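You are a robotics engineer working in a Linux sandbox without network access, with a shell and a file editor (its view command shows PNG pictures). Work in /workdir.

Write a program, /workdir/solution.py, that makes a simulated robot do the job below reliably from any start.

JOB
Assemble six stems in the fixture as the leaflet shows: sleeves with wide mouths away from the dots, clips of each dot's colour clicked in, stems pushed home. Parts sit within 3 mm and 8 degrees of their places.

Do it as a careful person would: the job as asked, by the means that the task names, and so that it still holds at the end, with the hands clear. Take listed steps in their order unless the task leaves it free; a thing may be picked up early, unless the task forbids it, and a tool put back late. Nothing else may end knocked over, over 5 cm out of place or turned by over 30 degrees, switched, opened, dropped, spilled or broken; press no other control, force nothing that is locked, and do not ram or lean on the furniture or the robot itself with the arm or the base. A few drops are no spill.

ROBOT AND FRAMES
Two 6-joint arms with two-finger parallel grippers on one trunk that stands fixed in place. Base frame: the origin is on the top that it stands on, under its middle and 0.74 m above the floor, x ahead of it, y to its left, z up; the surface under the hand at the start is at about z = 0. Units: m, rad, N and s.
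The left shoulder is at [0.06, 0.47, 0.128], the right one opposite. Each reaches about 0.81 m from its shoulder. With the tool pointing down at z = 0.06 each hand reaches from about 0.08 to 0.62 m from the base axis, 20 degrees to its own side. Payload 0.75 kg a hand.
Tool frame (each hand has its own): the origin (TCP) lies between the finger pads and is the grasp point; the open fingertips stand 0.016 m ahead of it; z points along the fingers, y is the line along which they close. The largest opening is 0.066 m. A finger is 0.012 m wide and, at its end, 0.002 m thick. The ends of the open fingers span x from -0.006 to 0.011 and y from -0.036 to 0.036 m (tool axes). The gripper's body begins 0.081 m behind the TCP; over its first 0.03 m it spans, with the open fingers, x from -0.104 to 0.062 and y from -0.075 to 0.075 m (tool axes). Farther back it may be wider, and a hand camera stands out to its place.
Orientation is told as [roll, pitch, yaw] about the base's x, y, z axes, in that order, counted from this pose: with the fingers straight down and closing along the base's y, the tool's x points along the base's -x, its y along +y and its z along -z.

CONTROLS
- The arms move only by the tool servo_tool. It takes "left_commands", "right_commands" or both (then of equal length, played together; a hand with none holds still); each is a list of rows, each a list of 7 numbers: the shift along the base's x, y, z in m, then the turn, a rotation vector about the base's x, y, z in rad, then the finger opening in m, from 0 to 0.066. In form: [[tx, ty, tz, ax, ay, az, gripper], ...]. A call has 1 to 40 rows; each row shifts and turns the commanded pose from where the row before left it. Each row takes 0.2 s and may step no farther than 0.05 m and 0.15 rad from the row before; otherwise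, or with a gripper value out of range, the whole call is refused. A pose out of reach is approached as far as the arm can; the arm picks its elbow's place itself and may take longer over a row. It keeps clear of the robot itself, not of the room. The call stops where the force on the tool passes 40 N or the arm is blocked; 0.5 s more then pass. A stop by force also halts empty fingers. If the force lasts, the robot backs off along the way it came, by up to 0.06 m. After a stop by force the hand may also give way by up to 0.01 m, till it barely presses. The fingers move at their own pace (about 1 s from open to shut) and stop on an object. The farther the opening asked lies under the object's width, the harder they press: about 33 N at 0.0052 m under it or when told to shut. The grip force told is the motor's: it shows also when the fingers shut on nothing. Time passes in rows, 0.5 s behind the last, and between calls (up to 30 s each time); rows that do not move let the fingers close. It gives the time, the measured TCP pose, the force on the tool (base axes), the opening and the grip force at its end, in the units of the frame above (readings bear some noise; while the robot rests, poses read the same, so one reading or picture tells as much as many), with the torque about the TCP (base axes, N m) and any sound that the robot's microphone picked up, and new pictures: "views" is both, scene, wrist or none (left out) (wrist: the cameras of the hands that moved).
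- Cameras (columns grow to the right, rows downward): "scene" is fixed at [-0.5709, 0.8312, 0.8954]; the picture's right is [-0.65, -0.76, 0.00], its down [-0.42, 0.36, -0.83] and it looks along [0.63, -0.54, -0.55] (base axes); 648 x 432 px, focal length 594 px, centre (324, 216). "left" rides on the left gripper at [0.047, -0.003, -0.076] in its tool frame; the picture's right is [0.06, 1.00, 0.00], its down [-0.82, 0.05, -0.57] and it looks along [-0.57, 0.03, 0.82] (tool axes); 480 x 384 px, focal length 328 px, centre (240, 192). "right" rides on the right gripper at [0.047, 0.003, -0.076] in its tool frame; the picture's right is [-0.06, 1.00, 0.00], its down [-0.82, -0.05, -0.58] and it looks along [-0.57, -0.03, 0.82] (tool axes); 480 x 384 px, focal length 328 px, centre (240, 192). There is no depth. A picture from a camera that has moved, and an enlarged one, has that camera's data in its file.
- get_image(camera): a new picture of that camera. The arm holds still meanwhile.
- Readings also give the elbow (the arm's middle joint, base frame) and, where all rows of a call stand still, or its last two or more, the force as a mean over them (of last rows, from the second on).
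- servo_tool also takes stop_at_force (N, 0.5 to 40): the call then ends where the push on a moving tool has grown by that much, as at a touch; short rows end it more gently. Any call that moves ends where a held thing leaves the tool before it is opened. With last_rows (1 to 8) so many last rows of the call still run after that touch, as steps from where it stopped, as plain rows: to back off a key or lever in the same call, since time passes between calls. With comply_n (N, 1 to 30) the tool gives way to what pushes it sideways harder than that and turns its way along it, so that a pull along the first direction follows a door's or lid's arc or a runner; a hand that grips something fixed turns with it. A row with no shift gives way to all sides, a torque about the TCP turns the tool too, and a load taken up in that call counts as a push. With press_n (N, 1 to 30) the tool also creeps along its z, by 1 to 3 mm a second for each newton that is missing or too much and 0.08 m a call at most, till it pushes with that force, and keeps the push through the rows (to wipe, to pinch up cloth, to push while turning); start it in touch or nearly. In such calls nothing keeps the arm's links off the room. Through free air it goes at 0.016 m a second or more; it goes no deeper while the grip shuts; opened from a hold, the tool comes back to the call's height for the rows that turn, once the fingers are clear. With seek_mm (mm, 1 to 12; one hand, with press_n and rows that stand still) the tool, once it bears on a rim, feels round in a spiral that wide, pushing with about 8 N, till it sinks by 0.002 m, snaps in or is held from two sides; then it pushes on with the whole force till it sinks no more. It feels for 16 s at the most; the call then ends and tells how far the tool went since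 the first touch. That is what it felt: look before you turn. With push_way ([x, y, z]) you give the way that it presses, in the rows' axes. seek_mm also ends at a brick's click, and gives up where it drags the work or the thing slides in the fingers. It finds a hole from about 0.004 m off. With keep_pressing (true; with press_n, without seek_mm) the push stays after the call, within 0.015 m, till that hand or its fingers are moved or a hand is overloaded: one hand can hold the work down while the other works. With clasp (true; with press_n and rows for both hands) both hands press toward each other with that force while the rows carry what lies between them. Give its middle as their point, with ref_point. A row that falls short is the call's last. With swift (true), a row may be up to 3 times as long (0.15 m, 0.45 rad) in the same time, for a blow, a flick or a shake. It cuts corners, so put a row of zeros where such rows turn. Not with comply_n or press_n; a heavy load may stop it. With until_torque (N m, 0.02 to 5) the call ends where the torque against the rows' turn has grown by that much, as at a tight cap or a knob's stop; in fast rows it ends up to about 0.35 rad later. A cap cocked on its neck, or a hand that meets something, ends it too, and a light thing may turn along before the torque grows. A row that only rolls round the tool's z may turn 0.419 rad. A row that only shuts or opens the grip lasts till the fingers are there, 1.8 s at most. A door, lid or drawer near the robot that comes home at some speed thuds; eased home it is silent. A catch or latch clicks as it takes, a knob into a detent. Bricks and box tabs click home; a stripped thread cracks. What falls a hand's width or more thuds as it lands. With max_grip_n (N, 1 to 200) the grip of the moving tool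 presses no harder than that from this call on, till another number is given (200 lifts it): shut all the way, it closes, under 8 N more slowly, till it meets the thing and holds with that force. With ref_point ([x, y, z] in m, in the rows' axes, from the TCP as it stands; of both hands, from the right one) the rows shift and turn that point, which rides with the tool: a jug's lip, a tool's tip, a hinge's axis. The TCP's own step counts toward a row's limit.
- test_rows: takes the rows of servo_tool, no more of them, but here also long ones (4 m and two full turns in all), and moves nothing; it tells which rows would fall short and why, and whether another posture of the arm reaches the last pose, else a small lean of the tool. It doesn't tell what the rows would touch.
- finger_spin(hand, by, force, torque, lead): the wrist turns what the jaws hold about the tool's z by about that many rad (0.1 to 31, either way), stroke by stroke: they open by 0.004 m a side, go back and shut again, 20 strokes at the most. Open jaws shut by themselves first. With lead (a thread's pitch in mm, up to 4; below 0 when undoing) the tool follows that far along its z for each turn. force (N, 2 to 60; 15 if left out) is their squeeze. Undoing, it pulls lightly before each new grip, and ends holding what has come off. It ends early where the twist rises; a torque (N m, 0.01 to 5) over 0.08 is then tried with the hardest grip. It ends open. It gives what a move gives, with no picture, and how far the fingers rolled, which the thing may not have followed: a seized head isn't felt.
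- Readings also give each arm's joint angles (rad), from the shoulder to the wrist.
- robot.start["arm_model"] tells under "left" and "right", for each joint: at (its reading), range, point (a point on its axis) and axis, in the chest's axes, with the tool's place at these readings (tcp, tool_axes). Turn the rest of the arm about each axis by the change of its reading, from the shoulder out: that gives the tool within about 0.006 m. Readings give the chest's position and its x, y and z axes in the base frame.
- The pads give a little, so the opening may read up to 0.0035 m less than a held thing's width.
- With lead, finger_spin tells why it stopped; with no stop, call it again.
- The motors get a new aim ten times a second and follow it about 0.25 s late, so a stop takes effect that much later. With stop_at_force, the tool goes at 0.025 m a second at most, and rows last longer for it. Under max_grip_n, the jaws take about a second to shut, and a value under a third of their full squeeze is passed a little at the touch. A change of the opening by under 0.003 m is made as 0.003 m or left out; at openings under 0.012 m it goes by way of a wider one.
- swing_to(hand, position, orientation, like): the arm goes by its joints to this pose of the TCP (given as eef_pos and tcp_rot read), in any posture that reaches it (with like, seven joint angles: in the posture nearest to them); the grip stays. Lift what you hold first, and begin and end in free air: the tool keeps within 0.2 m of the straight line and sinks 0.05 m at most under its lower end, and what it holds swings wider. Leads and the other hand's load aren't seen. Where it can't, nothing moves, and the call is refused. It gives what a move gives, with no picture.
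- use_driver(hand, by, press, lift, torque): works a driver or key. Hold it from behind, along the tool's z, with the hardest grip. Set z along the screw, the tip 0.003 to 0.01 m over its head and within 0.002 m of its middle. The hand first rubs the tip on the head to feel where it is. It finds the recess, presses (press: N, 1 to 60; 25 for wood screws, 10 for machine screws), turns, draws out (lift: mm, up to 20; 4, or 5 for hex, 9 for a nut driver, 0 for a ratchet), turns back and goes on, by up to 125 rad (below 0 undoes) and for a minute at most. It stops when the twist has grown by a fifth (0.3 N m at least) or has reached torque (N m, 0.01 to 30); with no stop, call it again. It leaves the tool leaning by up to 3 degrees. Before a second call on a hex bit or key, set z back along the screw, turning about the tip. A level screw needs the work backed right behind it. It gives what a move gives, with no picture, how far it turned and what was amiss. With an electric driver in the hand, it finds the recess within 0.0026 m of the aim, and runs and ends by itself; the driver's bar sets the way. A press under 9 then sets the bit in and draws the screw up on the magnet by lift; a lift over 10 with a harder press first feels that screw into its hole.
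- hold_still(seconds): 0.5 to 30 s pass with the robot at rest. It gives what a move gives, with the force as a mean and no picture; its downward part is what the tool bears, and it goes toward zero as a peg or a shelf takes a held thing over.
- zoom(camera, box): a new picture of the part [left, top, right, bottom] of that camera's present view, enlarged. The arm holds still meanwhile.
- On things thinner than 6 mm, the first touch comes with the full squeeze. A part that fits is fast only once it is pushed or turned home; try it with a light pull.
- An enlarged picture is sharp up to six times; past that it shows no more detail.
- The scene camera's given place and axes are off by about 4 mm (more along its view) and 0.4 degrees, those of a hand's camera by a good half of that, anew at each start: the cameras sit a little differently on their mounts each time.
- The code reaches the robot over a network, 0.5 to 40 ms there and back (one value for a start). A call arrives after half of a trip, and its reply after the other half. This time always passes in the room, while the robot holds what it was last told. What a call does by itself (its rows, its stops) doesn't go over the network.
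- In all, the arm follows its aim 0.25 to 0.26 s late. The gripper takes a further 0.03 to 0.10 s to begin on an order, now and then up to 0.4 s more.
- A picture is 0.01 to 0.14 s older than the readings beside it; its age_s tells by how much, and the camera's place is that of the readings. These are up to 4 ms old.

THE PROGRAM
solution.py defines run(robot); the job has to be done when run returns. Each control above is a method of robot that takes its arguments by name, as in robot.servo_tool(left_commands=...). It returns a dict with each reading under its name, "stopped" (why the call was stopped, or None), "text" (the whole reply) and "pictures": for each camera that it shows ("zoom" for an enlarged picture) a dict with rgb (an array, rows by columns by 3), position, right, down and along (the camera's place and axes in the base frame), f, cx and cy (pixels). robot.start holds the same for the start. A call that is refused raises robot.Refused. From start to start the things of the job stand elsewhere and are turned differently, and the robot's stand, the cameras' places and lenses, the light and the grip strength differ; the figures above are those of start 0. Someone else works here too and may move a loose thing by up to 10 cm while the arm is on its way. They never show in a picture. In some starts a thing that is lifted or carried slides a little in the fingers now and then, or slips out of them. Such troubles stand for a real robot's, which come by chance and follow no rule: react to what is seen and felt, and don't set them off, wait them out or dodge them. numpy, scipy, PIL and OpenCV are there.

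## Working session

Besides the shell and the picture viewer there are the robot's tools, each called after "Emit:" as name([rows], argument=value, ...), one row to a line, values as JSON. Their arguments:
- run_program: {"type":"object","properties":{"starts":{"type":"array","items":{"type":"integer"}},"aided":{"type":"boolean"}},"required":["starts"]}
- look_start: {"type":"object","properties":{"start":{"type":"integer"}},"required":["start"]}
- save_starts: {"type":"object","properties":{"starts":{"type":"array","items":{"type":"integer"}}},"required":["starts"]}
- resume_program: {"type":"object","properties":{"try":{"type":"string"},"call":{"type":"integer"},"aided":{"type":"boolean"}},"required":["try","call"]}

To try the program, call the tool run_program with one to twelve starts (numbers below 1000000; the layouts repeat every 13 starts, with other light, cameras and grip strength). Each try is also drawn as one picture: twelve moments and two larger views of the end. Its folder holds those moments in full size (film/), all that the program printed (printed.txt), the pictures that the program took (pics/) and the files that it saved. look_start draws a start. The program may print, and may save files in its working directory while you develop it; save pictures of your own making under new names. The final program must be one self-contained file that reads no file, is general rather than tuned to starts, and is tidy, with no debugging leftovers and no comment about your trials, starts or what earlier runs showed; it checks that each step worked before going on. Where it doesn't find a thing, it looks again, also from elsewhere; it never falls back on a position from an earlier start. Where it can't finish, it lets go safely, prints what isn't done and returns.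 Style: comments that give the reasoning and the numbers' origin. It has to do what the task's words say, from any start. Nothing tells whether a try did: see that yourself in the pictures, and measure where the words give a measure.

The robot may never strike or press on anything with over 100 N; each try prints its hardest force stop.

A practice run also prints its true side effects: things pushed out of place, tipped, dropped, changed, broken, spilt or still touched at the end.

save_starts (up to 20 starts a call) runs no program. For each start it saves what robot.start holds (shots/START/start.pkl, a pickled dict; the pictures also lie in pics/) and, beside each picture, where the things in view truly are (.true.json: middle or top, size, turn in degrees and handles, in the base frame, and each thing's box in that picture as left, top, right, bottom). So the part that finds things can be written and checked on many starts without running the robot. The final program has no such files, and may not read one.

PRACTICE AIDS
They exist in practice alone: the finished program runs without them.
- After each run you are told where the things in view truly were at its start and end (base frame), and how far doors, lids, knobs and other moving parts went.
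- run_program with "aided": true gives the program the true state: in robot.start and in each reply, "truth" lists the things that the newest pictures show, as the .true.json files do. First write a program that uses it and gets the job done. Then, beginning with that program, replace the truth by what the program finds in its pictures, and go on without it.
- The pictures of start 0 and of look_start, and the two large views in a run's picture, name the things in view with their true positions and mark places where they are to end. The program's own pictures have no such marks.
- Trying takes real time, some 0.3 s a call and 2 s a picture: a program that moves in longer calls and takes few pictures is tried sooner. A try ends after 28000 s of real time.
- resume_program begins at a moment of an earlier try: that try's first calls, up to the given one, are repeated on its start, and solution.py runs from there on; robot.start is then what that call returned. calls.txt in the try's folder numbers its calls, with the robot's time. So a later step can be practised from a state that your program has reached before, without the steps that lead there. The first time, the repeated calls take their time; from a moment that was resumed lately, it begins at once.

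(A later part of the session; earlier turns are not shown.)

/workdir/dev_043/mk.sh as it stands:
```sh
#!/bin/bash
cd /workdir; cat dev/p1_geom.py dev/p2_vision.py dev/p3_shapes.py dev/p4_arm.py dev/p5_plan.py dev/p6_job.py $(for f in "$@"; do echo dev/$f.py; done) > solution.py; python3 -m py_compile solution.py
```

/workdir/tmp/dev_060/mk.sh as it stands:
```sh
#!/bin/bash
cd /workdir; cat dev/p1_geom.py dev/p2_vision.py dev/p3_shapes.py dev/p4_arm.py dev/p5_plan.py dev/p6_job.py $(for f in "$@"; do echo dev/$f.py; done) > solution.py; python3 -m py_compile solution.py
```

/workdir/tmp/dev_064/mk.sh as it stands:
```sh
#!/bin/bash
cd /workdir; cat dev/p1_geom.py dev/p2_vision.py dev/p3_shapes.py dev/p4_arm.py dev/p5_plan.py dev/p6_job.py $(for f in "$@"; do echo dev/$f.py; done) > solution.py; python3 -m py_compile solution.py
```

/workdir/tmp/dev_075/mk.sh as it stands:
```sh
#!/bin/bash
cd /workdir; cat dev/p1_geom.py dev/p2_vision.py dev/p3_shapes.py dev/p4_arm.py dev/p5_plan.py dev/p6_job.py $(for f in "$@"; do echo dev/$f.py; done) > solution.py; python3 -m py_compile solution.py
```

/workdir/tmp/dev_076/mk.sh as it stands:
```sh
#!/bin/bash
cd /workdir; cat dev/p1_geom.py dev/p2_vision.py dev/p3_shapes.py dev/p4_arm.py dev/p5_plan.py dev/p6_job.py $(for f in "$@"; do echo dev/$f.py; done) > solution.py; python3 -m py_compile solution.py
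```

```bash
cd /workdir; sed -n 420,830p dev/p6_job.py
```

```text
        else:
            arm.go(hand, 8)
            arm.settle(hand, (1.5, 1.2))
            # A slanting finger may meet the table early; that will do for a thick part.
            if arm.hand[2, 3] - hand[2, 3] > kind.width / 4:
                raise Mishap(f"the fingers don't get down beside the {kind.name}")
        # A clip weighs next to nothing. Should it slip under the full squeeze, it would shoot off the table.
        arm.grip(0, 8 if part.small else 200)
        if not (kind.fits(arm.width) if grasp.square else arm.holding):
            arm.grip(grasp.opening)
            raise Mishap(f"the fingers did not close on the {kind.name}")
        self.plan.loose.remove(part)
        arm.take(part, pinched(inv(arm.hand) @ part.pose), grasp)
        if part.shape is ROD and abs(part.pose[2, 0]) > np.sin(4 * DEG):
            # Its upper end may be in a sleeve's mouth, though by 30 mm at most on such a slant.
            hand = shift(*level(part.pose)[:3, 0] * -45 * np.sign(part.pose[2, 0])) @ arm.hand
            arm.go(hand, 8)
        arm.go(shift(z=16) @ arm.hand, 15)
        arm.go(self.plan.above(arm, hand), 25)

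    def put_down(self, arm, holds):
        """Lay the load where it can be taken with one of these holds, if any are given."""
        part = self.plan.handy_spot(arm, holds)
        if part is None:
            raise Mishap(f"there is no room to put the {arm.load.kind.name} down")
        hand = part.pose @ inv(arm.held)
        self.travel(arm, self.plan.above(arm, hand))
        arm.go(hand @ shift(z=-20), 25)
        arm.check_grip()
        for z, pace in ((8.5, 8), (3.5, 4)):
            if not arm.resting:
                arm.go(shift(z=z) @ hand, pace)
        arm.settle(shift(z=0.5) @ hand, (6, 1), 3)
        # It has to be looked for if it has landed on something, or if its ends were never seen.
        as_planned = gap(hand, arm.hand)[2] < 5 and arm.load.shape is not ROD
        self.let_go(arm, 30)
        if as_planned:
            part.handled = True
            self.plan.loose.append(part)
        else:
            self.look_for(arm, part.kind, part.pose[:3, 3])

    def fetch(self, kind, places):
        """The arm that holds a part of this kind ready for these places; it fetches one unless
        it still does. One that has given trouble twice is put down and taken afresh."""
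        self.holds[kind.name] = self.plan.holds(kind, places)
        for _ in range(16):
            arm = self.busy
            if arm.load and arm.load.kind is kind and arm.grasp.square and arm.troubles < 2:
                return arm
            if arm.load:
                self.put_down(arm, self.holds[arm.load.kind.name])
            choice = self.choose(kind)
            if choice:
                self.pick(*choice)
            else:
                self.search(kind)
        raise Mishap(f"no {kind.name} can be taken")

    def see_load(self, arm, picture, loose):
        arm.check_grip()
        kind, arm.held = arm.load.kind, pinched(arm.held)
        if not kind.fits(arm.width):
            arm.grasp = arm.grasp._replace(square=False)
            raise Mishap(f"the {kind.name} has turned in the fingers")
        # The fingers hide too much of a clip to tell a slide from a chance fit, but it can't be far off.
        held = arm.locate_held(picture, kind.shape, arm.follow_tip(picture) if kind is STEM else arm.held, loose,
                               slides=1 if arm.load.small else 3)
        if held is not None:
            arm.held = held
        elif not arm.load.small:
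            raise Mishap(f"the {kind.name} can't be made out between the fingers")

    def bring(self, arm, place, bay, height):
        """Carry the load over its place and take bearings from a row of the bay's posts."""
        arm.check_grip()
        hand = shift(z=height) @ place @ inv(arm.held)
        hands = [arm.aimed(hand, np.array([bay.x, y, POSTS])) for y in (-48, 48)]
        self.travel(arm, self.plan.easiest(arm, sorted(hands, key=lambda other: norm(gap(hand, other))) + [hand]))
        picture = arm.picture()
        if not arm.load.small:
            self.see_load(arm, picture, spread(2, 0.7, 2, 1, 4, 1.5))
        if not self.see_fixture(arm, picture):
            raise Mishap("the fixture can't be made out")
        return picture

    def let_go(self, arm, rise, opening=None):
        arm.relax()
        arm.grip(opening or arm.grasp.opening)
        arm.load = None
        arm.go(arm.hand @ shift(z=-rise), 15)

    def look_at(self, arm, point, z):
        """Open wide, rise to this height and take a picture of the point."""
        arm.opening = 66.0
        hand = raised(arm.hand, z)
        nearer = shift(*(arm.base[:3, 1] * np.sign(arm.pivots[0, 1]) * 40)) @ hand
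        arm.go(self.plan.easiest(arm, [arm.aimed(hand, point), hand, nearer]))
        picture = arm.picture()
        self.see_fixture(arm, picture)
        return picture

    # ---- the sleeves

    def fit_sleeve(self, bay):
        arm = self.fetch(SLEEVE, [bay.seat, bay.seat @ shift(z=26) @ turn(y=-TILT)])
        self.bring(arm, bay.seat @ turn(y=-TILT), bay, 50)
        self.seat_sleeve(arm, bay.seat)
        self.let_go(arm, 30)
        self.check_sleeve(arm, self.look_at(arm, bay.seat[:3, 3] + 20 * arm.hand[:3, 0] * (1, 1, 0), CRUISE), bay)
        self.plan.bench.append((bay.seat, (-56, -20, -40), (56, 20, 19)))       # with room for its clip

    def seat_sleeve(self, arm, seat):
        """The cradle leaves 0.7 mm at the ends, less than the arm's scatter. So the wide end goes
        in first, on a slant that brings it up to its stops. Pressed down there, the sleeve levels
        between the pads; were the hand to level it, joints would turn back and make it swerve."""
        def hand_at(x, z):
            return seat @ shift(x, aside, z) @ turn(y=-TILT) @ inv(arm.held)

        def miss():
            return (inv(seat) @ arm.hand @ arm.held)[:3, 3]

        # At the stops the soft arm gives way round its shoulder. The posts leave it 1.4 mm for
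        # that: a sleeve that is pressed on to one rolls over. So aim against it, or come again.
        aside = 0.5 * np.sign(arm.pivots[0, 1])
        for _ in range(3):
            for x, z, pace in ((10, 27, 20), (6.5, 18, 8), (3, 11, 4)):
                arm.go(hand_at(x, z), pace)
            arm.go(hand_at(-2.5, 5), 3, touching=True)
            if abs(miss()[1]) < 1.4 and miss()[0] > -3:
                break
            aside -= 0.4 * miss()[1]
        # The joints' friction may swallow the first three pushes. Once it is nearly down and sinks
        # no more, a harder one could only twist it in the fingers.
        for _ in range(6):
            height = miss()[2]
            if height < 1:
                break
            arm.lean(-4 * UP - 1.5 * seat[:3, 0])
            if height - 0.4 < miss()[2] < 3:
                break
        if miss()[2] > 4 or miss()[0] < -3.5:
            raise Mishap("the sleeve is caught on the posts")

    def check_sleeve(self, arm, picture, bay):
        place = self.see_fitted(arm, picture, SLEEVE, [bay.seat @ turn(x=roll * DEG) for roll in (0, -30, 30)],
                                spread(1.5, 1.5, 1.5, 8, 2, 2), bay.sleeve)
        bay.suspect = False
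        if not near(place, bay.seat, spread(2, 2, 2.5, 6, 2.5, 2.5)):
            bay.sleeve, bay.home = None, False
            self.plan.loose.append(Part(SLEEVE, bay.seat if place is None else place))
            raise Mishap("the sleeve does not sit in its cradle")
        bay.sleeve = place

    def hover(self, bay):
        """The left arm, which reaches all the wide mouths, brought over this bay's."""
        self.travel(self.arms[1], level(bay.sleeve, CRUISE) @ hand_pose(-75, pitch=-20 * DEG))
        return self.arms[1]

    def inspect(self, bay):
        """See whether a sleeve still sits, with no load in the way."""
        if self.busy.load:
            self.put_down(self.busy, self.holds[self.busy.load.kind.name])
        arm = self.hover(bay)
        self.check_sleeve(arm, self.look_at(arm, apply(bay.sleeve, (-30, 0, 0)), CRUISE), bay)

    # ---- the clips

    def fit_clip(self, bay):
        kind = CLIPS[bay.colour]
        arm = self.fetch(kind, [shift(z=z) @ bay.pocket for z in (2, 22)])
        self.resee_sleeve(arm, self.bring(arm, bay.pocket, bay, 34), bay, spread(0.7, 0.7, 0.3, 1.5, 0.3, 0.5))
        arm.sounds = ""
        self.lay_clip(arm, bay)
        clip = self.see_clip(arm, bay)
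        # On the pocket's rim a clip lies askew or off its middle; its tilt is hard to see. It
        # has to lie truer to be pressed a second time.
        for limits in (spread(2, 2.2, 3, 15, 16, 7), spread(1.2, 1.5, 3, 15, 16, 5)):
            if not near(clip, bay.pocket, limits):
                break
            if "snap" in arm.sounds or self.press(arm, clip):
                bay.clip, bay.clicked = bay.pocket @ shift(z=-CLIP_PROUD), True
                return
            arm.grip(kind.opening)
            clip = self.see_clip(arm, bay)
        if clip is None:
            self.find_lost(arm, kind, bay.pocket)
        else:
            self.plan.loose.append(Part(kind, shift(z=1) @ clip))       # as high as the rim would hold it
        raise Mishap("the clip has not clicked in")

    def lay_clip(self, arm, bay):
        """The pocket leaves 1 mm all round, and a little more at the roller's open end. The clip
        is set down firmly, lest it drop and hop."""
        for z in (17, 10):
            arm.go(shift(z=z) @ bay.pocket @ inv(arm.held), 15)
        picture = arm.picture()
        self.see_load(arm, picture, spread(0.5, 0.3, 0.8, 1, 2, 1))
        self.confirm_sleeve(arm, picture, bay)
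        hand = bay.pocket @ shift(0.4) @ inv(arm.held)
        arm.sink(shift(z=6) @ hand)
        arm.settle(shift(z=5) @ hand, (0.8, 2.5))
        arm.sink(shift(z=-1.5) @ hand, touching=True)
        self.let_go(arm, 14)

    def see_clip(self, arm, bay):
        picture = arm.picture()
        self.resee_sleeve(arm, picture, bay, spread(0.7, 0.7, 0.3, 2, 0.3, 0.5))
        guesses = [bay.pocket, bay.pocket @ turn(z=np.pi)]
        return arm.locate(picture, CLIPS[bay.colour].shape, guesses, spread(2, 1.5, 0.5, 6, 6, 6))

    def press(self, arm, clip):
        """Press on the clip with the shut fingertips, 4 N more at a time, until it clicks. In
        the grip it would only slide."""
        hand = arm.hand
        corner = max(((x, 0, 0) for x in (-5, 5)), key=lambda c: -apply(hand, c)[2])
        corner = np.array(corner) * min(1, abs(hand[2, 0]) / 0.1)
        hand = shift(*(apply(clip, (0, 0, CLIP_MIDDLE)) - apply(hand, corner))) @ hand
        arm.grip(0)
        arm.go(shift(z=5) @ hand, 8)
        arm.settle(shift(z=4) @ hand, (1.2, 2.5), 2)
        arm.sink(shift(z=-1) @ hand)
        for _ in range(7):
            if "snap" not in arm.sounds:
                arm.lean(-4 * UP)
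        arm.go(shift(z=25) @ arm.hand, 15)
        return "snap" in arm.sounds

    # ---- the stems

    def fit_stem(self, bay):
        if bay.stem is None:
            self.thread(bay)
        right, left = self.arms
        self.push_home(left, bay)
        while not self.check_stem(left, bay):
            self.roll_stem(right, bay)
            self.push_home(left, bay)
        bay.home = True
        self.plan.bench.append((bay.stem, (-108, -9, -40), (108, 9, 7)))

    def thread(self, bay):
        def stem_at(tip):
            # Aim 1 mm high: a sleeve that is lifted falls back, one that is pressed is levered out.
            return level(bay.sleeve) @ shift(tip - 108, 0, 1)

        arm = self.fetch(STEM, [shift(z=20) @ stem_at(70), stem_at(-90)])
        # The fingers stop 15 mm short of the sleeve's mouth.
        last = min(85, -66 + 108 - inv(arm.held)[0, 3])
        self.bring(arm, stem_at(last), bay, 68)         # high enough to clear the clips even if it droops
        arm.go(shift(z=40) @ stem_at(-95) @ inv(arm.held))
        arm.go(stem_at(-80) @ inv(arm.held), 15)
        for _ in range(3):
            arm.go(stem_at(-68) @ inv(arm.held), 15)
            picture = arm.picture()
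            self.see_load(arm, picture, spread(1, 0.5, 0.7, 1, 1, 0.7))
            self.see_fixture(arm, picture)      # first, since the rings of the mouth look alike
            self.confirm_sleeve(arm, picture, bay)
            if norm(apply(inv(stem_at(-68)) @ arm.hand @ arm.held, (108, 0, 0))[1:]) < 4:
                break
        # Only ever forwards: a joint that turns back makes the hand swerve. The steps are
        # short at the mouth, so that a miss is felt before it pushes hard.
        for tip in np.r_[-60, -53, -46, np.linspace(-38, last, 9)]:
            arm.go(stem_at(tip) @ inv(arm.held), 8)
            lag = -(inv(stem_at(tip)) @ arm.hand @ arm.held)[0, 3]
            if lag > 5 and tip < 50:
                bay.suspect = True
                for back in np.arange(tip - lag - 12, -90, -15):
                    arm.go(stem_at(back) @ inv(arm.held), 8)
                raise Mishap("the stem is stuck")
        bay.stem = arm.hand @ arm.held
        self.let_go(arm, 18)

    def push_home(self, arm, bay):
        """Push the head with the fingers' front edges, which leaves the stem free to follow the
        bore. Leaning back by 20 degrees makes these edges upright."""
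        axis = level(bay.sleeve)
        head = apply(inv(axis) @ bay.stem, (-108, 0, 0))[0]

        def hand_at(x, z=-9):
            return axis @ hand_pose(x, 0, z, 0, -20 * DEG)

        if arm is not self.busy or norm(gap(arm.hand, hand_at(head))[:3]) > 120:
            self.travel(arm, self.plan.above(arm, hand_at(head - 32)))
        arm.opening = 6.0
        arm.go(hand_at(head - 32, 14))
        for x in np.linspace(min(head - 22, -100), -88, max(int((-88 - head) / 15), 0) + 3):
            arm.go(hand_at(x), 8)
        # The edges are 5 mm ahead of the hand's origin. Stop 1 mm short and lean for the rest:
        # an arm that is just ordered further gives way sideways and rolls the sleeve.
        arm.go(hand_at(HOME - 108 - 6), 8, touching=True)
        arm.lean(7 * axis[:3, 0])
        arm.go(hand_at(-100, 0), 10)
        arm.go(hand_at(-100, 25), 15)
        bay.stem = axis @ shift(HOME, 0, -BORE_PLAY)

    def check_stem(self, arm, bay):
        """Make sure that the stem is home in a seated sleeve. False if it needs rolling."""
        picture = self.look_at(arm, apply(bay.sleeve, (-55, 0, 0)), CRUISE)
        self.check_sleeve(arm, picture, bay)
        home = level(bay.sleeve) @ shift(HOME, 0, -BORE_PLAY)
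        place = self.see_fitted(arm, picture, STEM, [home], spread(4, 1, 0.3, 2, 0.2, 1), bay.stem)
        bay.stem = home @ shift(-60) if place is None else place
        # Eight rolls make a whole turn; if none of them has looked right, the pictures are at fault.
        upright = fork_upright(picture, inv(arm.camera) @ bay.stem) or bay.rolls >= 8
        # Rolled, the collar's corner may catch 5 mm short of home.
        if not near(place, home, spread(2 if upright else 7, 2.5, 2.5, 8, 4, 4)):
            bay.home = False
            raise Mishap("the stem is not home")
        return upright

    def roll_stem(self, arm, bay):
        """The eight-sided shaft may lie on any of its flats. Take its free end on a slant and
        set the hand upright: that rolls it by 40 degrees, and it tips over on to the next flat."""
        def hand_at(roll, end, z=-STEM.depth):
            return level(bay.stem) @ turn(x=roll * DEG) @ hand_pose(70, 0, z, end * DEG)

        bay.rolls += 1
        ways = product((-40, 40), (0, 180))
        slant, end = bay.rolling = bay.rolling or min(
            ways, key=lambda way: self.plan.cost(arm, [hand_at(roll, way[1], 30) for roll in (way[0], 0)]))
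        arm.opening = 66.0
        self.travel(arm, self.plan.above(arm, hand_at(slant, end, 30)))
        self.see_fixture(arm, arm.picture())
        arm.opening = STEM.opening
        arm.go(hand_at(slant, end, 12), 15)
        arm.go(hand_at(slant, end), 8)
        arm.settle(hand_at(slant, end), (1.2, 2))
        arm.grip(0)
        try:
            arm.go(shift(z=-2) @ hand_at(0, end), 8)        # a little low, since the lower finger has lifted it
        finally:
            self.let_go(arm, 30, STEM.opening)

    # ---- the whole

    def look_over(self, bay):
        bay.home = bay.checked = self.check_stem(self.hover(bay), bay)

    def recover(self):
        """Get the hand into free air, and see where a lost part has got to."""
        arm, lost = self.busy, None
        if arm.load and not arm.holding:
            # The hand stops late: the part may lie anywhere along the last 160 mm of its way.
            back = -gap(arm.origin, arm.hand)[:3] * (1, 1, 0)
            trail = [shift(*back * d / (norm(back) + 1)) @ arm.hand @ arm.held for d in (0, 55, 110, 165) if d < norm(back) + 25]
            lost, arm.load = (arm.load.kind, *trail), None
        arm.troubles += 1
        arm.bad_poses.append(arm.hand)
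        arm.go(self.plan.way_out(arm), 20)
        if lost:
            self.find_lost(arm, *lost)
        for part in list(self.plan.loose):
            # A clip that has been fumbled may lie at another level than it was thought to.
            if part.small and part.floor is not None and not part.score and not arm.load:
                self.look_for(arm, part.kind, part.pose[:3, 3])

    def attempt(self, goal, bay):
        """Do this step in this bay, and before it any earlier one that has come undone."""
        steps = {"sleeve": self.fit_sleeve, "second look": self.inspect,
                 "clip": self.fit_clip, "stem": self.fit_stem, "last check": self.look_over}
        mishap = None
        for _ in range(TRIES):
            try:
                if mishap:
                    self.recover()
                while goal in bay.lacks():
                    step = bay.lacks()[0]
                    for other in self.bays:
                        other.checked &= step == "last check"
                    steps[step](bay)
                return
            except Exception as error:      # a refused call or a singular fit is a mishap like any other
                mishap = error
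                print(f"Bay {bay.number + 1}: {mishap}.")
                if self.searches > SEARCHES:
                    break
        raise Mishap(f"bay {bay.number + 1} can't be finished")

    def withdraw(self):
        """Lay down what is still in the fingers, and get clear of the work."""
        for _ in range(3):
            with suppress(Exception):
                if self.busy.load:
                    self.recover()
                if self.busy.load:
                    self.put_down(self.busy, None)
                return self.park(self.busy)

    def run(self):
        """The leaflet's order: the nearest bay whole, then five sleeves, five clips, five stems."""
        first, *others = self.bays
        try:
            self.prepare()
            for bays in ([first], others):
                for goal, bay in product(("sleeve", "clip", "stem"), bays):
                    self.attempt(goal, bay)
            # Work in one bay may disturb another, so all are looked over, and again after a repair.
            for bay in self.bays[::-1] * 3:
                self.attempt("last check", bay)
        except Exception as error:
            print(f"Giving up: {error}.")
        self.withdraw()
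        missing = [f"bay {bay.number + 1} ({', '.join(bay.lacks())})" for bay in self.bays if bay.lacks()]
        print(f"Not done: {', '.join(missing)}." if missing else "All six stems are assembled.")


def run(robot):
    Job(robot).run()
```

```bash
cd /workdir; cat dev/hooks.py; cat tmp/ed.py
```

```text
# ============================== development hooks
import pickle, time, sys, os, warnings
warnings.simplefilter('ignore')
np.set_printoptions(suppress=True, linewidth=220, precision=2)
_log = open('log.txt', 'a', buffering=1)
_raw = open('raw.pkl', 'ab')
DBG = dict(calls=0, pics=0, clock=0, truth=None, save=True)
def log(*a): print(f"[{DBG['calls']} {DBG['clock']:.0f}s]", *a, file=_log)
def fmt(T):
    e = Rotation.from_matrix(T[:3, :3]).as_euler('xyz') / DEG
    return f"({T[0,3]:.1f},{T[1,3]:.1f},{T[2,3]:.1f}|{e[0]:.1f},{e[1]:.1f},{e[2]:.1f})"
def fmh(T): return fmt(T @ pose(DOWN))
class Spy:
    def __init__(s, r): pickle.dump({a: b for a, b in r.start.items() if a != 'pictures'}, open('start.pkl', 'wb')); s.r = r; s.start = r.start; s.Refused = r.Refused
    def __getattr__(s, n):
        f = getattr(s.r, n)
        def g(**k):
            if n == 'servo_tool': flush_pics()
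            DBG['calls'] += 1; r = f(**k); DBG['clock'] = r.get('clock', DBG['clock'])
            if r.get('truth'): DBG['truth'] = r['truth']
            if n == 'servo_tool':
                pickle.dump((DBG['calls'], k, {a: b for a, b in r.items() if a not in ('pictures', 'truth', 'text')}), _raw); _raw.flush()
                h = 'left' if 'left_commands' in k else 'right'; rows = np.array(k[h + '_commands'])
                ex = {a: b for a, b in r.items() if not (a.startswith(('left_', 'right_', 'chest', 'stops so', 'stopped in')) or a.endswith('z of') or a in ('clock', 'text', 'pictures', 'truth', 'arm_model') or b is None)}
                more = [l for l in r['text'].split('\n') if l and not l.startswith(('left', 'right', 'chest', 'clock', 'truth', 'heard', 'stop'))]
                if more: ex['text'] = more
                log(' ', h[0], len(rows), (rows[:, :3].sum(0) * 1000).round(1), f"g{rows[-1,6]*1000:.0f}", {a: b for a, b in k.items() if 'commands' not in a and a != 'views'} or '', '->', (np.array(r[h + '_eef_pos']) * 1000).round(1), 'F', r[h + '_force'], f"w{r[h+'_gripper_width']*1000:.1f}", ex or '')
            return r
        return g
_pinit = Picture.__init__
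def _pi(s, data):
    _pinit(s, data); DBG['pics'] += 1; s.n = DBG['calls']; s.data = data; s.ms = []; s.truth = DBG['truth']
Picture.__init__ = _pi
_minit = Match.__init__
NAMES = {id(FIXTURE): 'fix', id(SLEEVE.shape): 'sleeve', id(STEM.shape): 'stem', id(LEAFLET): 'leaf', id(ROD): 'rod', **{id(k.shape): 'clip' for k in CLIPS.values()}}
def _mi(s, picture, shape, guess, cov, blockers=()):
    t = time.time(); _minit(s, picture, shape, guess, cov, blockers); name = NAMES.get(id(shape), 'other')
    d = twist(inv(guess) @ s.pose); d[3:] /= DEG
    picture.ms.append(dict(name=name, colour=shape.colour, guess=guess, cov=cov, pose=s.pose, score=s.score, merit=s.merit, blockers=[(NAMES.get(id(a)), b) for a, b in blockers], px=s._view(s.pose)[0]))
    log(f"   match {name} pic{picture.n} score {s.score:.2f} n {s.seen} d {d.round(1)} wh {s.whole:.2f} m {s.merit:.3g} {time.time()-t:.2f}s")
    if picture not in PENDING: PENDING.append(picture)
PENDING = []
def flush_pics():
    while PENDING:
        picture = PENDING.pop()
        if not DBG['save']: continue
        over = cv2.resize(cv2.convertScaleAbs(picture.rgb, alpha=1.35), None, fx=2, fy=2, interpolation=cv2.INTER_CUBIC)
        for m in picture.ms:
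            if any(o['name'] == m['name'] and o['merit'] > m['merit'] and norm(o['pose'][:3, 3] - m['pose'][:3, 3]) < 30 for o in picture.ms): continue
            px = m['px']
            for u in ((px[picture.shows(px)] + .5) * 2 - .5).round().astype(int): over[u[1]:u[1] + 2, u[0]:u[0] + 2] = dict(fix=(0, 255, 255), sleeve=(255, 255, 0)).get(m['name'], (255, 255, 255))
        os.makedirs('o', exist_ok=True); cv2.imwrite(f'o/{picture.n}.jpg', over[..., ::-1])
        pickle.dump(dict(data={k: v for k, v in picture.data.items() if k != 'rgb'}, png=cv2.imencode('.png', picture.rgb)[1], free=np.packbits(picture.free), ms=[{k: v for k, v in m.items() if k != 'px'} for m in picture.ms], arm=getattr(picture, 'arm', None), truth=picture.truth), open(f'o/{picture.n}.pkl', 'wb'))
Match.__init__ = _mi
_apic = Arm.picture
def _ap(s, *a, **k):
    p = _apic(s, *a, **k); p.arm = dict(side=s.side, hand=s.hand, mount=s.mount, q=s.q, width=s.width, base=s.base); return p
Arm.picture = _ap
def snap(arm, name, box=None):
    r = arm.robot.get_image(camera=arm.side) if box is None else arm.robot.zoom(camera=arm.side, box=box)
    cv2.imwrite(name + '.png', list(r['pictures'].values())[0]['rgb'][..., ::-1])
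def truth(kind): return [t for t in DBG['truth'] if kind in t['name']]
def brief(kind): return [(t['centre'], t['yaw'], t['tilt'], t['foot_top_z']) for t in truth(kind) if t['centre'][2] > 0.028]
def tpose(t): return shift(*np.array(t['centre']) * 1000) @ turn(z=t['yaw'] * DEG)
GLOB = dict(FIXTURE=FIXTURE, SLEEVE=SLEEVE, STEM=STEM, **{'c' + k: v for k, v in CLIPS.items()})
GLOB.update({f'{k}r{i}': r for k, v in list(GLOB.items()) if k != 'FIXTURE' for i, r in enumerate(v.rests)})
CLS = dict(Bay=Bay, Picture=Picture, Job=Job, Arm=Arm, Planner=Planner, Part=Part, Grasp=Grasp)
def _flat(o, seen):
    for k, v in GLOB.items():
        if o is v: return ('#g', k)
    if isinstance(o, Spy): return ('#r',)
    if isinstance(o, Grasp): return ('#t', [_flat(v, seen) for v in o])
    if isinstance(o, Picture): return ('#o', 'Picture', id(o), {k: ('#v', getattr(o, k)) for k in ('f', 'centre', 'size')})
    if type(o).__name__ in CLS:
        if id(o) in seen: return ('#ref', id(o))
        seen.add(id(o)); return ('#o', type(o).__name__, id(o), {k: _flat(v, seen) for k, v in o.__dict__.items() if k != 'failures'})
    if isinstance(o, dict): return ('#d', [(_flat(k, seen), _flat(v, seen)) for k, v in o.items()])
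    if isinstance(o, (list, tuple)): return ('#l' if isinstance(o, list) else '#u', [_flat(v, seen) for v in o])
    return ('#v', o)
def _unflat(f, robot, seen):
    u = lambda x: _unflat(x, robot, seen); t = f[0]
    if t == '#g': return GLOB[f[1]]
    if t == '#r': return robot
    if t == '#t': return Grasp(*map(u, f[1]))
    if t == '#ref': return seen[f[1]]
    if t == '#o':
        o = seen[f[2]] = CLS[f[1]].__new__(CLS[f[1]]); o.__dict__.update({k: u(v) for k, v in f[3].items()}); return o
    if t == '#d': return {u(k): u(v) for k, v in f[1]}
    if t == '#l': return [u(v) for v in f[1]]
    if t == '#u': return tuple(u(v) for v in f[1])
    return f[1]
def save_job(job, name):
    os.makedirs('ck', exist_ok=True); pickle.dump((_flat(job, set()), DBG['calls']), open(f'ck/{name}.pkl', 'wb')); log('CHECKPOINT', name, DBG['calls'])
def load_job(robot, f):
    d, DBG['calls'] = pickle.load(open(f, 'rb')); old = _unflat(d, robot, {})
    job = Job(robot); fresh = job.arms; job.__dict__.update(old.__dict__)
    for a, b in zip(job.arms, fresh):
        a.__dict__.update({k: v for k, v in b.__dict__.items() if k not in a.__dict__}); a._note(robot.start)
    for p in job.plan.loose: p.__dict__.setdefault('looks', 0)
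    for b in job.bays: b.__dict__.update({k: v for k, v in Bay(b.number).__dict__.items() if k not in b.__dict__})
    return job
def wrap(cls, name, before=None, after=None):
    f = getattr(cls, name)
    def g(*a, **k):
        if before: before(*a, **k)
        r = f(*a, **k)
        if after: after(r, *a, **k)
        return r
    setattr(cls, name, g)
T0 = time.time()
def _loc(r, a, p, shape, guesses, *b, **k):
    log('  located', NAMES.get(id(shape)), 'NONE' if r is None else fmt(r), 'hand', fmh(a.hand))
wrap(Arm, 'believe', after=lambda r, a, s: log('  located', 'NONE' if r is None else fmt(r), f'score {s.score:.2f}', 'hand', fmh(a.hand)))
wrap(Arm, 'locate_held', after=lambda r, a, p, shape, guess, *b, **k: log('  held', fmt(pose(DOWN) @ guess), '->', 'NONE' if r is None else fmt(pose(DOWN) @ r)))
wrap(Arm, 'go', after=lambda r, a, h, *b, **k: log('  go', fmh(h), 'off', gap(h, a.hand)[:3].round(1)))
wrap(Planner, 'route', after=lambda r, p, a, g: len(r) > 2 and log('  VIA', a.load and a.load.kind.name, fmh(r[0]), fmh(r[1])))
wrap(Arm, 'lean', after=lambda r, a, e: log('  lean', e.round(0), fmh(a.hand)))
wrap(Arm, 'feel', after=lambda r, a, *b, **k: log('  felt', fmh(a.hand)))
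wrap(Job, 'scan', after=lambda r, j, *b: log(' known', [(p.kind.name, p.pose[:2, 3].round().astype(int).tolist(), int(heading(p.ground) / DEG), int(np.arccos(p.rest[2, 2]) / DEG), round(float(p.score), 2)) for p in j.plan.loose]))
wrap(Job, 'prepare', after=lambda r, j: log('PREPARED', ''.join(b.colour[0] for b in j.bays), len(j.plan.loose), fmt(inv(j.arms[0].base)), fmt(inv(j.arms[1].base)), [(p.kind.name[:2], *p.pose[:3, 3].round().astype(int).tolist(), round(float(p.score), 2)) for p in j.plan.loose]))
wrap(Job, 'choose', after=lambda r, j, *b: log(' CHOSE', r and (r[0].kind.name, fmt(r[0].pose), r[2].side, round(float(r[1].cost), 1), fmh(r[1].hand), 'square' if r[1].square else 'SHUNT')))
def _att(j, step, bay, *b):
    (step in bay.lacks()) and save_job(j, f'{step.split()[-1]}{bay.number}'); (step in bay.lacks()) and log('STEP', step, bay.number, f'real {time.time()-T0:.0f}s')
wrap(Job, 'attempt', before=_att)
_merr = Mishap.__init__
def _mm(s, *a): _merr(s, *a); log('MISHAP', *a); DBG['mishap'] = True
Mishap.__init__ = _mm
def allthings(robot):
    r = robot.get_image(camera='scene'); cv2.imwrite(f"scene{DBG['calls']}.jpg", r['pictures']['scene']['rgb'][..., ::-1])
    return [(''.join(w[:3] for w in t['name'].split()[-2:]), [int(round(v * 1000)) for v in t['centre']], t['yaw'], t['tilt']) for t in r.get('truth') or []]
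def _rec(j, *b):
    import traceback; e = sys._getframe(2).f_locals.get('mishap')
    if e is not None and not isinstance(e, Mishap): log('MISHAP ERROR', ''.join(traceback.format_exception(e))[-900:])
    if DBG['truth']: log('TRUTH', allthings(j.busy.robot))
wrap(Job, 'recover', before=_rec)
wrap(Job, 'run', after=lambda r, j: DBG['truth'] and log('FINAL', allthings(j.busy.robot)))
def _chk(r, j, a, p, bay):
    if DBG['truth']: log('  TRUE', [(t['name'].split()[-1], [int(round(v * 1000)) for v in t['centre']], t['yaw'], t['tilt']) for t in DBG['truth'] if t['centre'][2] > 0.028 and abs(t['centre'][0] * 1000 - apply(inv(a.base), (bay.x, 0, 0))[0]) < 24])
wrap(Job, 'check_sleeve', after=_chk)
_run = run
def run(robot):
    try: main(Spy(robot))
    finally: flush_pics(); log('END', f'real {time.time()-T0:.0f}s')
main = _run
def sub(f,a,b):
    f='/workdir/dev/'+{1:'p1_geom',2:'p2_vision',3:'p3_shapes',4:'p4_arm',5:'p5_plan',6:'p6_job'}.get(f,f)+'.py'
    s=open(f).read(); assert s.count(a)==1,(f,a,s.count(a)); open(f,'w').write(s.replace(a,b))
def between(f,a,b,new):
    f='/workdir/dev/'+{1:'p1_geom',2:'p2_vision',3:'p3_shapes',4:'p4_arm',5:'p5_plan',6:'p6_job'}.get(f,f)+'.py'
    s=open(f).read(); assert s.count(a)==1,(f,a,s.count(a)); i=s.index(a); j=s.index(b,i) if b else len(s); open(f,'w').write(s[:i]+new+s[j:])
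```

```bash
cd /workdir; dev/mk.sh hooks; cp solution.py tmp/sol_h.py; rm -rf tmp/dev_080; cp -r dev tmp/dev_080; df -h /workdir | tail -1
```

```text
/dev/vda        252G   16G   66G  20% /
```

Emit:
run_program(starts=[311,324,337,312,313,314,315,316])

```text
start 311: the program ran to its end; ended at 1472 s after 972 calls; force stops 0; side effects: none; picture: runs/080_start311/film.png
truly, at the start (base frame, m): large grey sleeve middle [0.16, 0.09, 0.013], turned 22.0 degrees; thick orange stem middle [0.232, 0.296, 0.006], turned -92.0 degrees; large grey sleeve middle [0.21, -0.442, 0.013], turned -69.0 degrees; thick orange stem middle [0.286, 0.333, 0.006], turned -87.0 degrees; large grey sleeve middle [0.442, -0.167, 0.013], turned 39.0 degrees; thick orange stem middle [0.131, 0.272, 0.006], turned -109.0 degrees; large grey sleeve middle [0.382, -0.389, 0.013], turned 80.0 degrees; thick orange stem middle [0.342, 0.347, 0.006], turned -94.0 degrees; large grey sleeve middle [0.515, -0.35, 0.013], turned 2.0 degrees; thick orange stem middle [0.419, 0.236, 0.006], turned -90.0 degrees; large grey sleeve middle [0.479, -0.439, 0.013], turned -148.0 degrees; thick orange stem middle [0.55, 0.423, 0.006], turned -7.0 degrees; cordless inspection lamp middle [0.101, 0.739, 0.238], turned -145.0 degrees; clip board middle [0.146, -0.231, 0.008], turned -73.0 degrees
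truly, at the end (base frame, m): large grey sleeve middle [0.246, 0.001, 0.043], turned -90.0 degrees; thick orange stem middle [0.246, -0.031, 0.04], turned -90.0 degrees; thick orange stem middle [0.293, -0.031, 0.04], turned -90.0 degrees; large grey sleeve middle [0.293, 0.001, 0.043], turned -90.0 degrees; thick orange stem middle [0.486, -0.032, 0.04], turned -90.0 degrees; large grey sleeve middle [0.437, 0.001, 0.043], turned -90.0 degrees; thick orange stem middle [0.438, -0.031, 0.04], turned -91.0 degrees; large grey sleeve middle [0.39, 0.001, 0.043], turned -90.0 degrees; thick orange stem middle [0.389, -0.031, 0.04], turned -90.0 degrees; large grey sleeve middle [0.341, 0.001, 0.043], turned -90.0 degrees; thick orange stem middle [0.341, -0.031, 0.04], turned -90.0 degrees; red clip middle [0.246, -0.002, 0.055], turned -91.0 degrees; blue clip middle [0.293, -0.002, 0.055], turned -90.0 degrees; red clip middle [0.485, -0.002, 0.055], turned -91.0 degrees; clip board middle [0.146, -0.231, 0.008], turned -73.0 degrees; cordless inspection lamp middle [0.101, 0.739, 0.238], turned -145.0 degrees
Bay 3: the sleeve is caught on the posts.
Bay 3: the sleeve has turned in the fingers.
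Bay 3: the right arm did not get there.
Bay 3: the stem is stuck.
Bay 3: the sleeve does not sit in its cradle.
Bay 3: the fingers did not close on the sleeve.
All six stems are assembled.

start 324: the program ran to its end; ended at 1283 s after 851 calls; force stops 0; side effects: none; picture: runs/080_start324/film.png
truly, at the start (base frame, m): large grey sleeve middle [0.16, 0.09, 0.013], turned 22.0 degrees; thick orange stem middle [0.231, 0.296, 0.006], turned -92.0 degrees; large grey sleeve middle [0.21, -0.442, 0.013], turned -69.0 degrees; thick orange stem middle [0.286, 0.333, 0.006], turned -87.0 degrees; large grey sleeve middle [0.442, -0.167, 0.013], turned 39.0 degrees; thick orange stem middle [0.131, 0.272, 0.006], turned -109.0 degrees; large grey sleeve middle [0.382, -0.389, 0.013], turned 80.0 degrees; thick orange stem middle [0.342, 0.348, 0.006], turned -94.0 degrees; large grey sleeve middle [0.515, -0.35, 0.013], turned 2.0 degrees; thick orange stem middle [0.419, 0.236, 0.006], turned -90.0 degrees; large grey sleeve middle [0.479, -0.439, 0.013], turned -148.0 degrees; thick orange stem middle [0.55, 0.424, 0.006], turned -7.0 degrees; clip board middle [0.146, -0.231, 0.008], turned -73.0 degrees; leaflet middle [0.628, -0.051, 0.133], turned -94.0 degrees
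truly, at the end (base frame, m): large grey sleeve middle [0.292, 0.001, 0.043], turned -90.0 degrees; thick orange stem middle [0.245, -0.031, 0.04], turned -90.0 degrees; large grey sleeve middle [0.485, 0.001, 0.043], turned -90.0 degrees; thick orange stem middle [0.293, -0.031, 0.04], turned -90.0 degrees; large grey sleeve middle [0.245, 0.001, 0.043], turned -90.0 degrees; thick orange stem middle [0.485, -0.031, 0.04], turned -90.0 degrees; large grey sleeve middle [0.438, 0.001, 0.043], turned -90.0 degrees; thick orange stem middle [0.39, -0.031, 0.04], turned -90.0 degrees; large grey sleeve middle [0.389, 0.001, 0.043], turned -90.0 degrees; thick orange stem middle [0.437, -0.031, 0.04], turned -90.0 degrees; large grey sleeve middle [0.342, 0.001, 0.043], turned -90.0 degrees; thick orange stem middle [0.342, -0.031, 0.04], turned -90.0 degrees; red clip middle [0.245, -0.002, 0.055], turned -89.0 degrees; blue clip middle [0.292, -0.002, 0.055], turned -88.0 degrees; red clip middle [0.485, -0.002, 0.055], turned -88.0 degrees; clip board middle [0.146, -0.231, 0.008], turned -73.0 degrees
Bay 3: the right arm did not get there.
All six stems are assembled.

start 337: the program ran to its end; ended at 1370 s after 900 calls; force stops 0; side effects: none; picture: runs/080_start337/film.png
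truly, at the start (base frame, m): large grey sleeve middle [0.16, 0.09, 0.013], turned 22.0 degrees; thick orange stem middle [0.231, 0.296, 0.006], turned -92.0 degrees; large grey sleeve middle [0.21, -0.442, 0.013], turned -69.0 degrees; thick orange stem middle [0.286, 0.333, 0.006], turned -87.0 degrees; large grey sleeve middle [0.442, -0.167, 0.013], turned 39.0 degrees; thick orange stem middle [0.131, 0.272, 0.006], turned -109.0 degrees; large grey sleeve middle [0.382, -0.389, 0.013], turned 80.0 degrees; thick orange stem middle [0.342, 0.348, 0.006], turned -94.0 degrees; large grey sleeve middle [0.515, -0.35, 0.013], turned 2.0 degrees; thick orange stem middle [0.419, 0.236, 0.006], turned -90.0 degrees; large grey sleeve middle [0.479, -0.439, 0.013], turned -148.0 degrees; thick orange stem middle [0.55, 0.424, 0.006], turned -7.0 degrees; cordless inspection lamp middle [0.1, 0.739, 0.238], turned -145.0 degrees; clip board middle [0.146, -0.231, 0.008], turned -73.0 degrees
truly, at the end (base frame, m): large grey sleeve middle [0.245, 0.001, 0.043], turned -90.0 degrees; thick orange stem middle [0.244, -0.031, 0.04], turned -90.0 degrees; large grey sleeve middle [0.485, 0.001, 0.043], turned -90.0 degrees; thick orange stem middle [0.294, -0.031, 0.04], turned -90.0 degrees; large grey sleeve middle [0.294, 0.001, 0.043], turned -90.0 degrees; thick orange stem middle [0.485, -0.031, 0.04], turned -90.0 degrees; large grey sleeve middle [0.437, 0.001, 0.043], turned -90.0 degrees; thick orange stem middle [0.389, -0.031, 0.04], turned -90.0 degrees; large grey sleeve middle [0.389, 0.001, 0.043], turned -90.0 degrees; thick orange stem middle [0.438, -0.031, 0.04], turned -90.0 degrees; large grey sleeve middle [0.342, 0.001, 0.043], turned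 -90.0 degrees; thick orange stem middle [0.342, -0.031, 0.04], turned -90.0 degrees; red clip middle [0.245, -0.002, 0.055], turned -90.0 degrees; blue clip middle [0.294, -0.002, 0.055], turned -89.0 degrees; red clip middle [0.485, -0.002, 0.055], turned -87.0 degrees; clip board middle [0.146, -0.231, 0.008], turned -73.0 degrees
Bay 5: the sleeve does not sit in its cradle.
Bay 3: the right arm did not get there.
All six stems are assembled.

start 312: the program ran to its end; ended at 1554 s after 1034 calls; force stops 0; side effects: none; picture: runs/080_start312/film.png
truly, at the start (base frame, m): large grey sleeve middle [0.15, -0.043, 0.013], turned -97.0 degrees; thick orange stem middle [0.12, 0.244, 0.006], turned -117.0 degrees; large grey sleeve middle [0.324, -0.347, 0.013], turned 94.0 degrees; thick orange stem middle [0.29, 0.396, 0.006], turned -93.0 degrees; large grey sleeve middle [0.423, -0.181, 0.013], turned 158.0 degrees; thick orange stem middle [0.339, 0.298, 0.006], turned -86.0 degrees; large grey sleeve middle [0.091, -0.27, 0.013], turned 151.0 degrees; thick orange stem middle [0.387, 0.274, 0.006], turned -94.0 degrees; large grey sleeve middle [0.515, -0.309, 0.013], turned -99.0 degrees; thick orange stem middle [0.432, 0.308, 0.006], turned -90.0 degrees; large grey sleeve middle [0.434, -0.407, 0.013], turned -80.0 degrees; thick orange stem middle [0.557, 0.338, 0.006], turned 38.0 degrees; red clip middle [0.255, -0.164, 0.02], turned -93.0 degrees; blue clip middle [0.251, -0.24, 0.02], turned -93.0 degrees; green clip middle [0.247, -0.316, 0.02], turned -93.0 degrees; blue clip middle [0.249, -0.278, 0.02], turned -93.0 degrees
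truly, at the end (base frame, m): large grey sleeve middle [0.246, 0.001, 0.043], turned -90.0 degrees; thick orange stem middle [0.486, -0.031, 0.04], turned -90.0 degrees; large grey sleeve middle [0.437, 0.001, 0.043], turned -90.0 degrees; thick orange stem middle [0.389, -0.031, 0.04], turned -90.0 degrees; large grey sleeve middle [0.39, 0.001, 0.043], turned -90.0 degrees; thick orange stem middle [0.245, -0.031, 0.04], turned -90.0 degrees; large grey sleeve middle [0.485, 0.001, 0.043], turned -90.0 degrees; thick orange stem middle [0.293, -0.031, 0.04], turned -90.0 degrees; large grey sleeve middle [0.294, 0.001, 0.043], turned -90.0 degrees; thick orange stem middle [0.437, -0.031, 0.04], turned -90.0 degrees; large grey sleeve middle [0.342, 0.001, 0.043], turned -90.0 degrees; thick orange stem middle [0.341, -0.031, 0.04], turned -90.0 degrees; red clip middle [0.246, -0.002, 0.055], turned -89.0 degrees; blue clip middle [0.294, -0.002, 0.055], turned -90.0 degrees; red clip middle [0.485, -0.002, 0.055], turned -90.0 degrees; clip board middle [0.25, -0.259, 0.008], turned -93.0 degrees
Bay 1: the sleeve is caught on the posts.
Bay 1: the sleeve has turned in the fingers.
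Bay 1: the sleeve is caught on the posts.
Bay 1: the sleeve is caught on the posts.
Bay 1: the sleeve is caught on the posts.
Bay 1: the sleeve has turned in the fingers.
Bay 1: the sleeve is caught on the posts.
Bay 1: the sleeve has turned in the fingers.
Bay 1: the sleeve is caught on the posts.
Bay 1: the sleeve is caught on the posts.
Bay 6: the red clip has slipped out.
Bay 3: the stem has slipped out.
All six stems are assembled.

start 313: the program ran to its end; ended at 1208 s after 796 calls; force stops 0; side effects: none; picture: runs/080_start313/film.png
truly, at the start (base frame, m): large grey sleeve middle [0.074, -0.227, 0.013], turned -80.0 degrees; thick orange stem middle [0.154, 0.187, 0.006], turned 85.0 degrees; large grey sleeve middle [0.488, -0.247, 0.013], turned 178.0 degrees; thick orange stem middle [0.256, 0.203, 0.006], turned -73.0 degrees; large grey sleeve middle [0.308, -0.311, 0.013], turned 91.0 degrees; thick orange stem middle [0.324, 0.309, 0.006], turned -88.0 degrees; large grey sleeve middle [0.451, -0.364, 0.013], turned -81.0 degrees; thick orange stem middle [0.372, 0.349, 0.006], turned -86.0 degrees; large grey sleeve middle [0.455, -0.14, 0.013], turned -10.0 degrees; thick orange stem middle [0.42, 0.225, 0.006], turned -92.0 degrees; large grey sleeve middle [0.246, -0.498, 0.013], turned -120.0 degrees; thick orange stem middle [0.598, 0.341, 0.006], turned -114.0 degrees; red clip middle [0.242, -0.184, 0.02], turned -92.0 degrees; cordless inspection lamp middle [0.101, 0.739, 0.238], turned -145.0 degrees; clip board middle [0.238, -0.279, 0.008], turned -92.0 degrees
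truly, at the end (base frame, m): large grey sleeve middle [0.485, 0.001, 0.043], turned -90.0 degrees; thick orange stem middle [0.244, -0.031, 0.04], turned -90.0 degrees; large grey sleeve middle [0.341, 0.001, 0.043], turned -90.0 degrees; thick orange stem middle [0.293, -0.031, 0.04], turned -90.0 degrees; large grey sleeve middle [0.437, 0.001, 0.043], turned -90.0 degrees; thick orange stem middle [0.438, -0.032, 0.04], turned -90.0 degrees; large grey sleeve middle [0.389, 0.001, 0.043], turned -90.0 degrees; thick orange stem middle [0.388, -0.031, 0.04], turned -90.0 degrees; large grey sleeve middle [0.245, 0.001, 0.043], turned -90.0 degrees; thick orange stem middle [0.342, -0.031, 0.04], turned -90.0 degrees; large grey sleeve middle [0.294, 0.001, 0.043], turned -90.0 degrees; thick orange stem middle [0.486, -0.031, 0.04], turned -90.0 degrees; red clip middle [0.245, -0.002, 0.055], turned -91.0 degrees; blue clip middle [0.389, -0.002, 0.055], turned -91.0 degrees; green clip middle [0.341, -0.002, 0.055], turned -91.0 degrees; blue clip middle [0.294, -0.002, 0.055], turned -90.0 degrees
All six stems are assembled.

start 314: the program ran to its end; ended at 1413 s after 926 calls; force stops 0; side effects: none; picture: runs/080_start314/film.png
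truly, at the start (base frame, m): large grey sleeve middle [0.073, -0.159, 0.013], turned 55.0 degrees; thick orange stem middle [0.043, 0.183, 0.006], turned -173.0 degrees; large grey sleeve middle [0.438, -0.38, 0.013], turned 99.0 degrees; thick orange stem middle [0.23, 0.299, 0.006], turned -88.0 degrees; large grey sleeve middle [0.362, -0.236, 0.013], turned 166.0 degrees; thick orange stem middle [0.272, 0.311, 0.006], turned -92.0 degrees; large grey sleeve middle [0.269, -0.23, 0.013], turned -86.0 degrees; thick orange stem middle [0.335, 0.272, 0.006], turned -91.0 degrees; large grey sleeve middle [0.3, -0.131, 0.013], turned 11.0 degrees; thick orange stem middle [0.174, 0.379, 0.006], turned -92.0 degrees; large grey sleeve middle [0.307, -0.378, 0.013], turned 96.0 degrees; thick orange stem middle [0.518, 0.357, 0.006], turned 52.0 degrees; red clip middle [0.208, -0.199, 0.02], turned -91.0 degrees; blue clip middle [0.207, -0.275, 0.02], turned -91.0 degrees; blue clip middle [0.206, -0.313, 0.02], turned -91.0 degrees; green clip middle [0.205, -0.389, 0.02], turned -91.0 degrees
truly, at the end (base frame, m): large grey sleeve middle [0.243, 0.001, 0.043], turned -90.0 degrees; thick orange stem middle [0.194, -0.031, 0.04], turned -90.0 degrees; large grey sleeve middle [0.339, 0.001, 0.043], turned -90.0 degrees; thick orange stem middle [0.243, -0.031, 0.04], turned -90.0 degrees; large grey sleeve middle [0.435, 0.001, 0.043], turned -90.0 degrees; thick orange stem middle [0.291, -0.031, 0.04], turned -90.0 degrees; large grey sleeve middle [0.387, 0.001, 0.043], turned -90.0 degrees; thick orange stem middle [0.388, -0.031, 0.04], turned -90.0 degrees; large grey sleeve middle [0.195, 0.001, 0.043], turned -90.0 degrees; thick orange stem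 middle [0.436, -0.031, 0.04], turned -90.0 degrees; large grey sleeve middle [0.292, 0.001, 0.043], turned -90.0 degrees; thick orange stem middle [0.339, -0.031, 0.04], turned -90.0 degrees; red clip middle [0.195, -0.002, 0.055], turned -89.0 degrees; blue clip middle [0.339, -0.002, 0.055], turned -89.0 degrees; green clip middle [0.292, -0.002, 0.055], turned -91.0 degrees; blue clip middle [0.243, -0.002, 0.055], turned -91.0 degrees
Bay 6: the sleeve is caught on the posts.
Bay 6: the sleeve does not sit in its cradle.
Bay 4: the clip has not clicked in.
Bay 4: the fingers did not close on the blue clip.
All six stems are assembled.

start 315: the program ran to its end; ended at 1459 s after 963 calls; force stops 0; side effects: none; picture: runs/080_start315/film.png
truly, at the start (base frame, m): large grey sleeve middle [0.507, -0.415, 0.013], turned -106.0 degrees; thick orange stem middle [0.267, 0.216, 0.006], turned -79.0 degrees; large grey sleeve middle [0.285, -0.46, 0.013], turned 99.0 degrees; thick orange stem middle [0.106, 0.294, 0.006], turned -112.0 degrees; large grey sleeve middle [0.368, -0.251, 0.013], turned -110.0 degrees; thick orange stem middle [0.325, 0.276, 0.006], turned -88.0 degrees; large grey sleeve middle [0.409, -0.4, 0.013], turned -53.0 degrees; thick orange stem middle [0.38, 0.224, 0.006], turned -85.0 degrees; large grey sleeve middle [0.638, -0.296, 0.013], turned -16.0 degrees; thick orange stem middle [0.447, 0.331, 0.006], turned -94.0 degrees; large grey sleeve middle [0.444, -0.265, 0.013], turned -91.0 degrees; thick orange stem middle [0.64, 0.337, 0.006], turned -54.0 degrees; clip board middle [0.147, -0.288, 0.008], turned -70.0 degrees
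truly, at the end (base frame, m): large grey sleeve middle [0.389, 0.001, 0.043], turned -90.0 degrees; thick orange stem middle [0.246, -0.031, 0.04], turned -90.0 degrees; large grey sleeve middle [0.245, 0.001, 0.043], turned -90.0 degrees; thick orange stem middle [0.485, -0.032, 0.04], turned -90.0 degrees; large grey sleeve middle [0.438, 0.001, 0.043], turned -90.0 degrees; thick orange stem middle [0.438, -0.032, 0.04], turned -90.0 degrees; large grey sleeve middle [0.342, 0.001, 0.043], turned -90.0 degrees; thick orange stem middle [0.389, -0.032, 0.04], turned -90.0 degrees; large grey sleeve middle [0.484, 0.001, 0.043], turned -90.0 degrees; thick orange stem middle [0.293, -0.031, 0.04], turned -90.0 degrees; large grey sleeve middle [0.294, 0.001, 0.043], turned -90.0 degrees; thick orange stem middle [0.342, -0.031, 0.04], turned -90.0 degrees; red clip middle [0.245, -0.002, 0.055], turned -90.0 degrees; blue clip middle [0.294, -0.002, 0.055], turned -91.0 degrees; blue clip middle [0.389, -0.002, 0.055], turned -90.0 degrees; red clip middle [0.484, -0.002, 0.055], turned -90.0 degrees
Bay 4: the sleeve does not sit in its cradle.
All six stems are assembled.

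start 316: the program ran to its end; ended at 1310 s after 852 calls; force stops 0; side effects: none; picture: runs/080_start316/film.png
truly, at the start (base frame, m): large grey sleeve middle [0.272, -0.191, 0.013], turned -84.0 degrees; thick orange stem middle [0.206, 0.293, 0.006], turned -91.0 degrees; large grey sleeve middle [0.0, -0.272, 0.013], turned 98.0 degrees; thick orange stem middle [0.245, 0.305, 0.006], turned -90.0 degrees; large grey sleeve middle [0.494, -0.407, 0.013], turned 162.0 degrees; thick orange stem middle [0.097, 0.195, 0.006], turned 130.0 degrees; large grey sleeve middle [0.405, -0.497, 0.013], turned -14.0 degrees; thick orange stem middle [0.312, 0.252, 0.006], turned -93.0 degrees; large grey sleeve middle [0.389, -0.231, 0.013], turned -32.0 degrees; thick orange stem middle [0.374, 0.32, 0.006], turned -95.0 degrees; large grey sleeve middle [0.294, -0.335, 0.013], turned 179.0 degrees; thick orange stem middle [0.483, 0.374, 0.006], turned 114.0 degrees; clip board middle [0.178, -0.272, 0.008], turned -93.0 degrees; cordless inspection lamp middle [0.05, 0.739, 0.238], turned -145.0 degrees
truly, at the end (base frame, m): large grey sleeve middle [0.388, 0.001, 0.043], turned -90.0 degrees; thick orange stem middle [0.434, -0.031, 0.04], turned -90.0 degrees; large grey sleeve middle [0.435, 0.001, 0.043], turned -90.0 degrees; thick orange stem middle [0.195, -0.031, 0.04], turned -90.0 degrees; large grey sleeve middle [0.339, 0.001, 0.043], turned -90.0 degrees; thick orange stem middle [0.244, -0.031, 0.04], turned -90.0 degrees; large grey sleeve middle [0.243, 0.001, 0.043], turned -90.0 degrees; thick orange stem middle [0.339, -0.031, 0.04], turned -90.0 degrees; large grey sleeve middle [0.291, 0.001, 0.043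], turned -90.0 degrees; thick orange stem middle [0.291, -0.031, 0.04], turned -90.0 degrees; large grey sleeve middle [0.195, 0.001, 0.043], turned -90.0 degrees; thick orange stem middle [0.387, -0.031, 0.04], turned -90.0 degrees; red clip middle [0.435, -0.002, 0.055], turned -92.0 degrees; blue clip middle [0.339, -0.002, 0.055], turned -90.0 degrees; green clip middle [0.291, -0.002, 0.055], turned -91.0 degrees; blue clip middle [0.243, -0.002, 0.055], turned -92.0 degrees
Bay 3: the clip has not clicked in.
Bay 3: the fingers did not close on the green clip.
Bay 3: the fingers did not close on the green clip.
All six stems are assembled.
```

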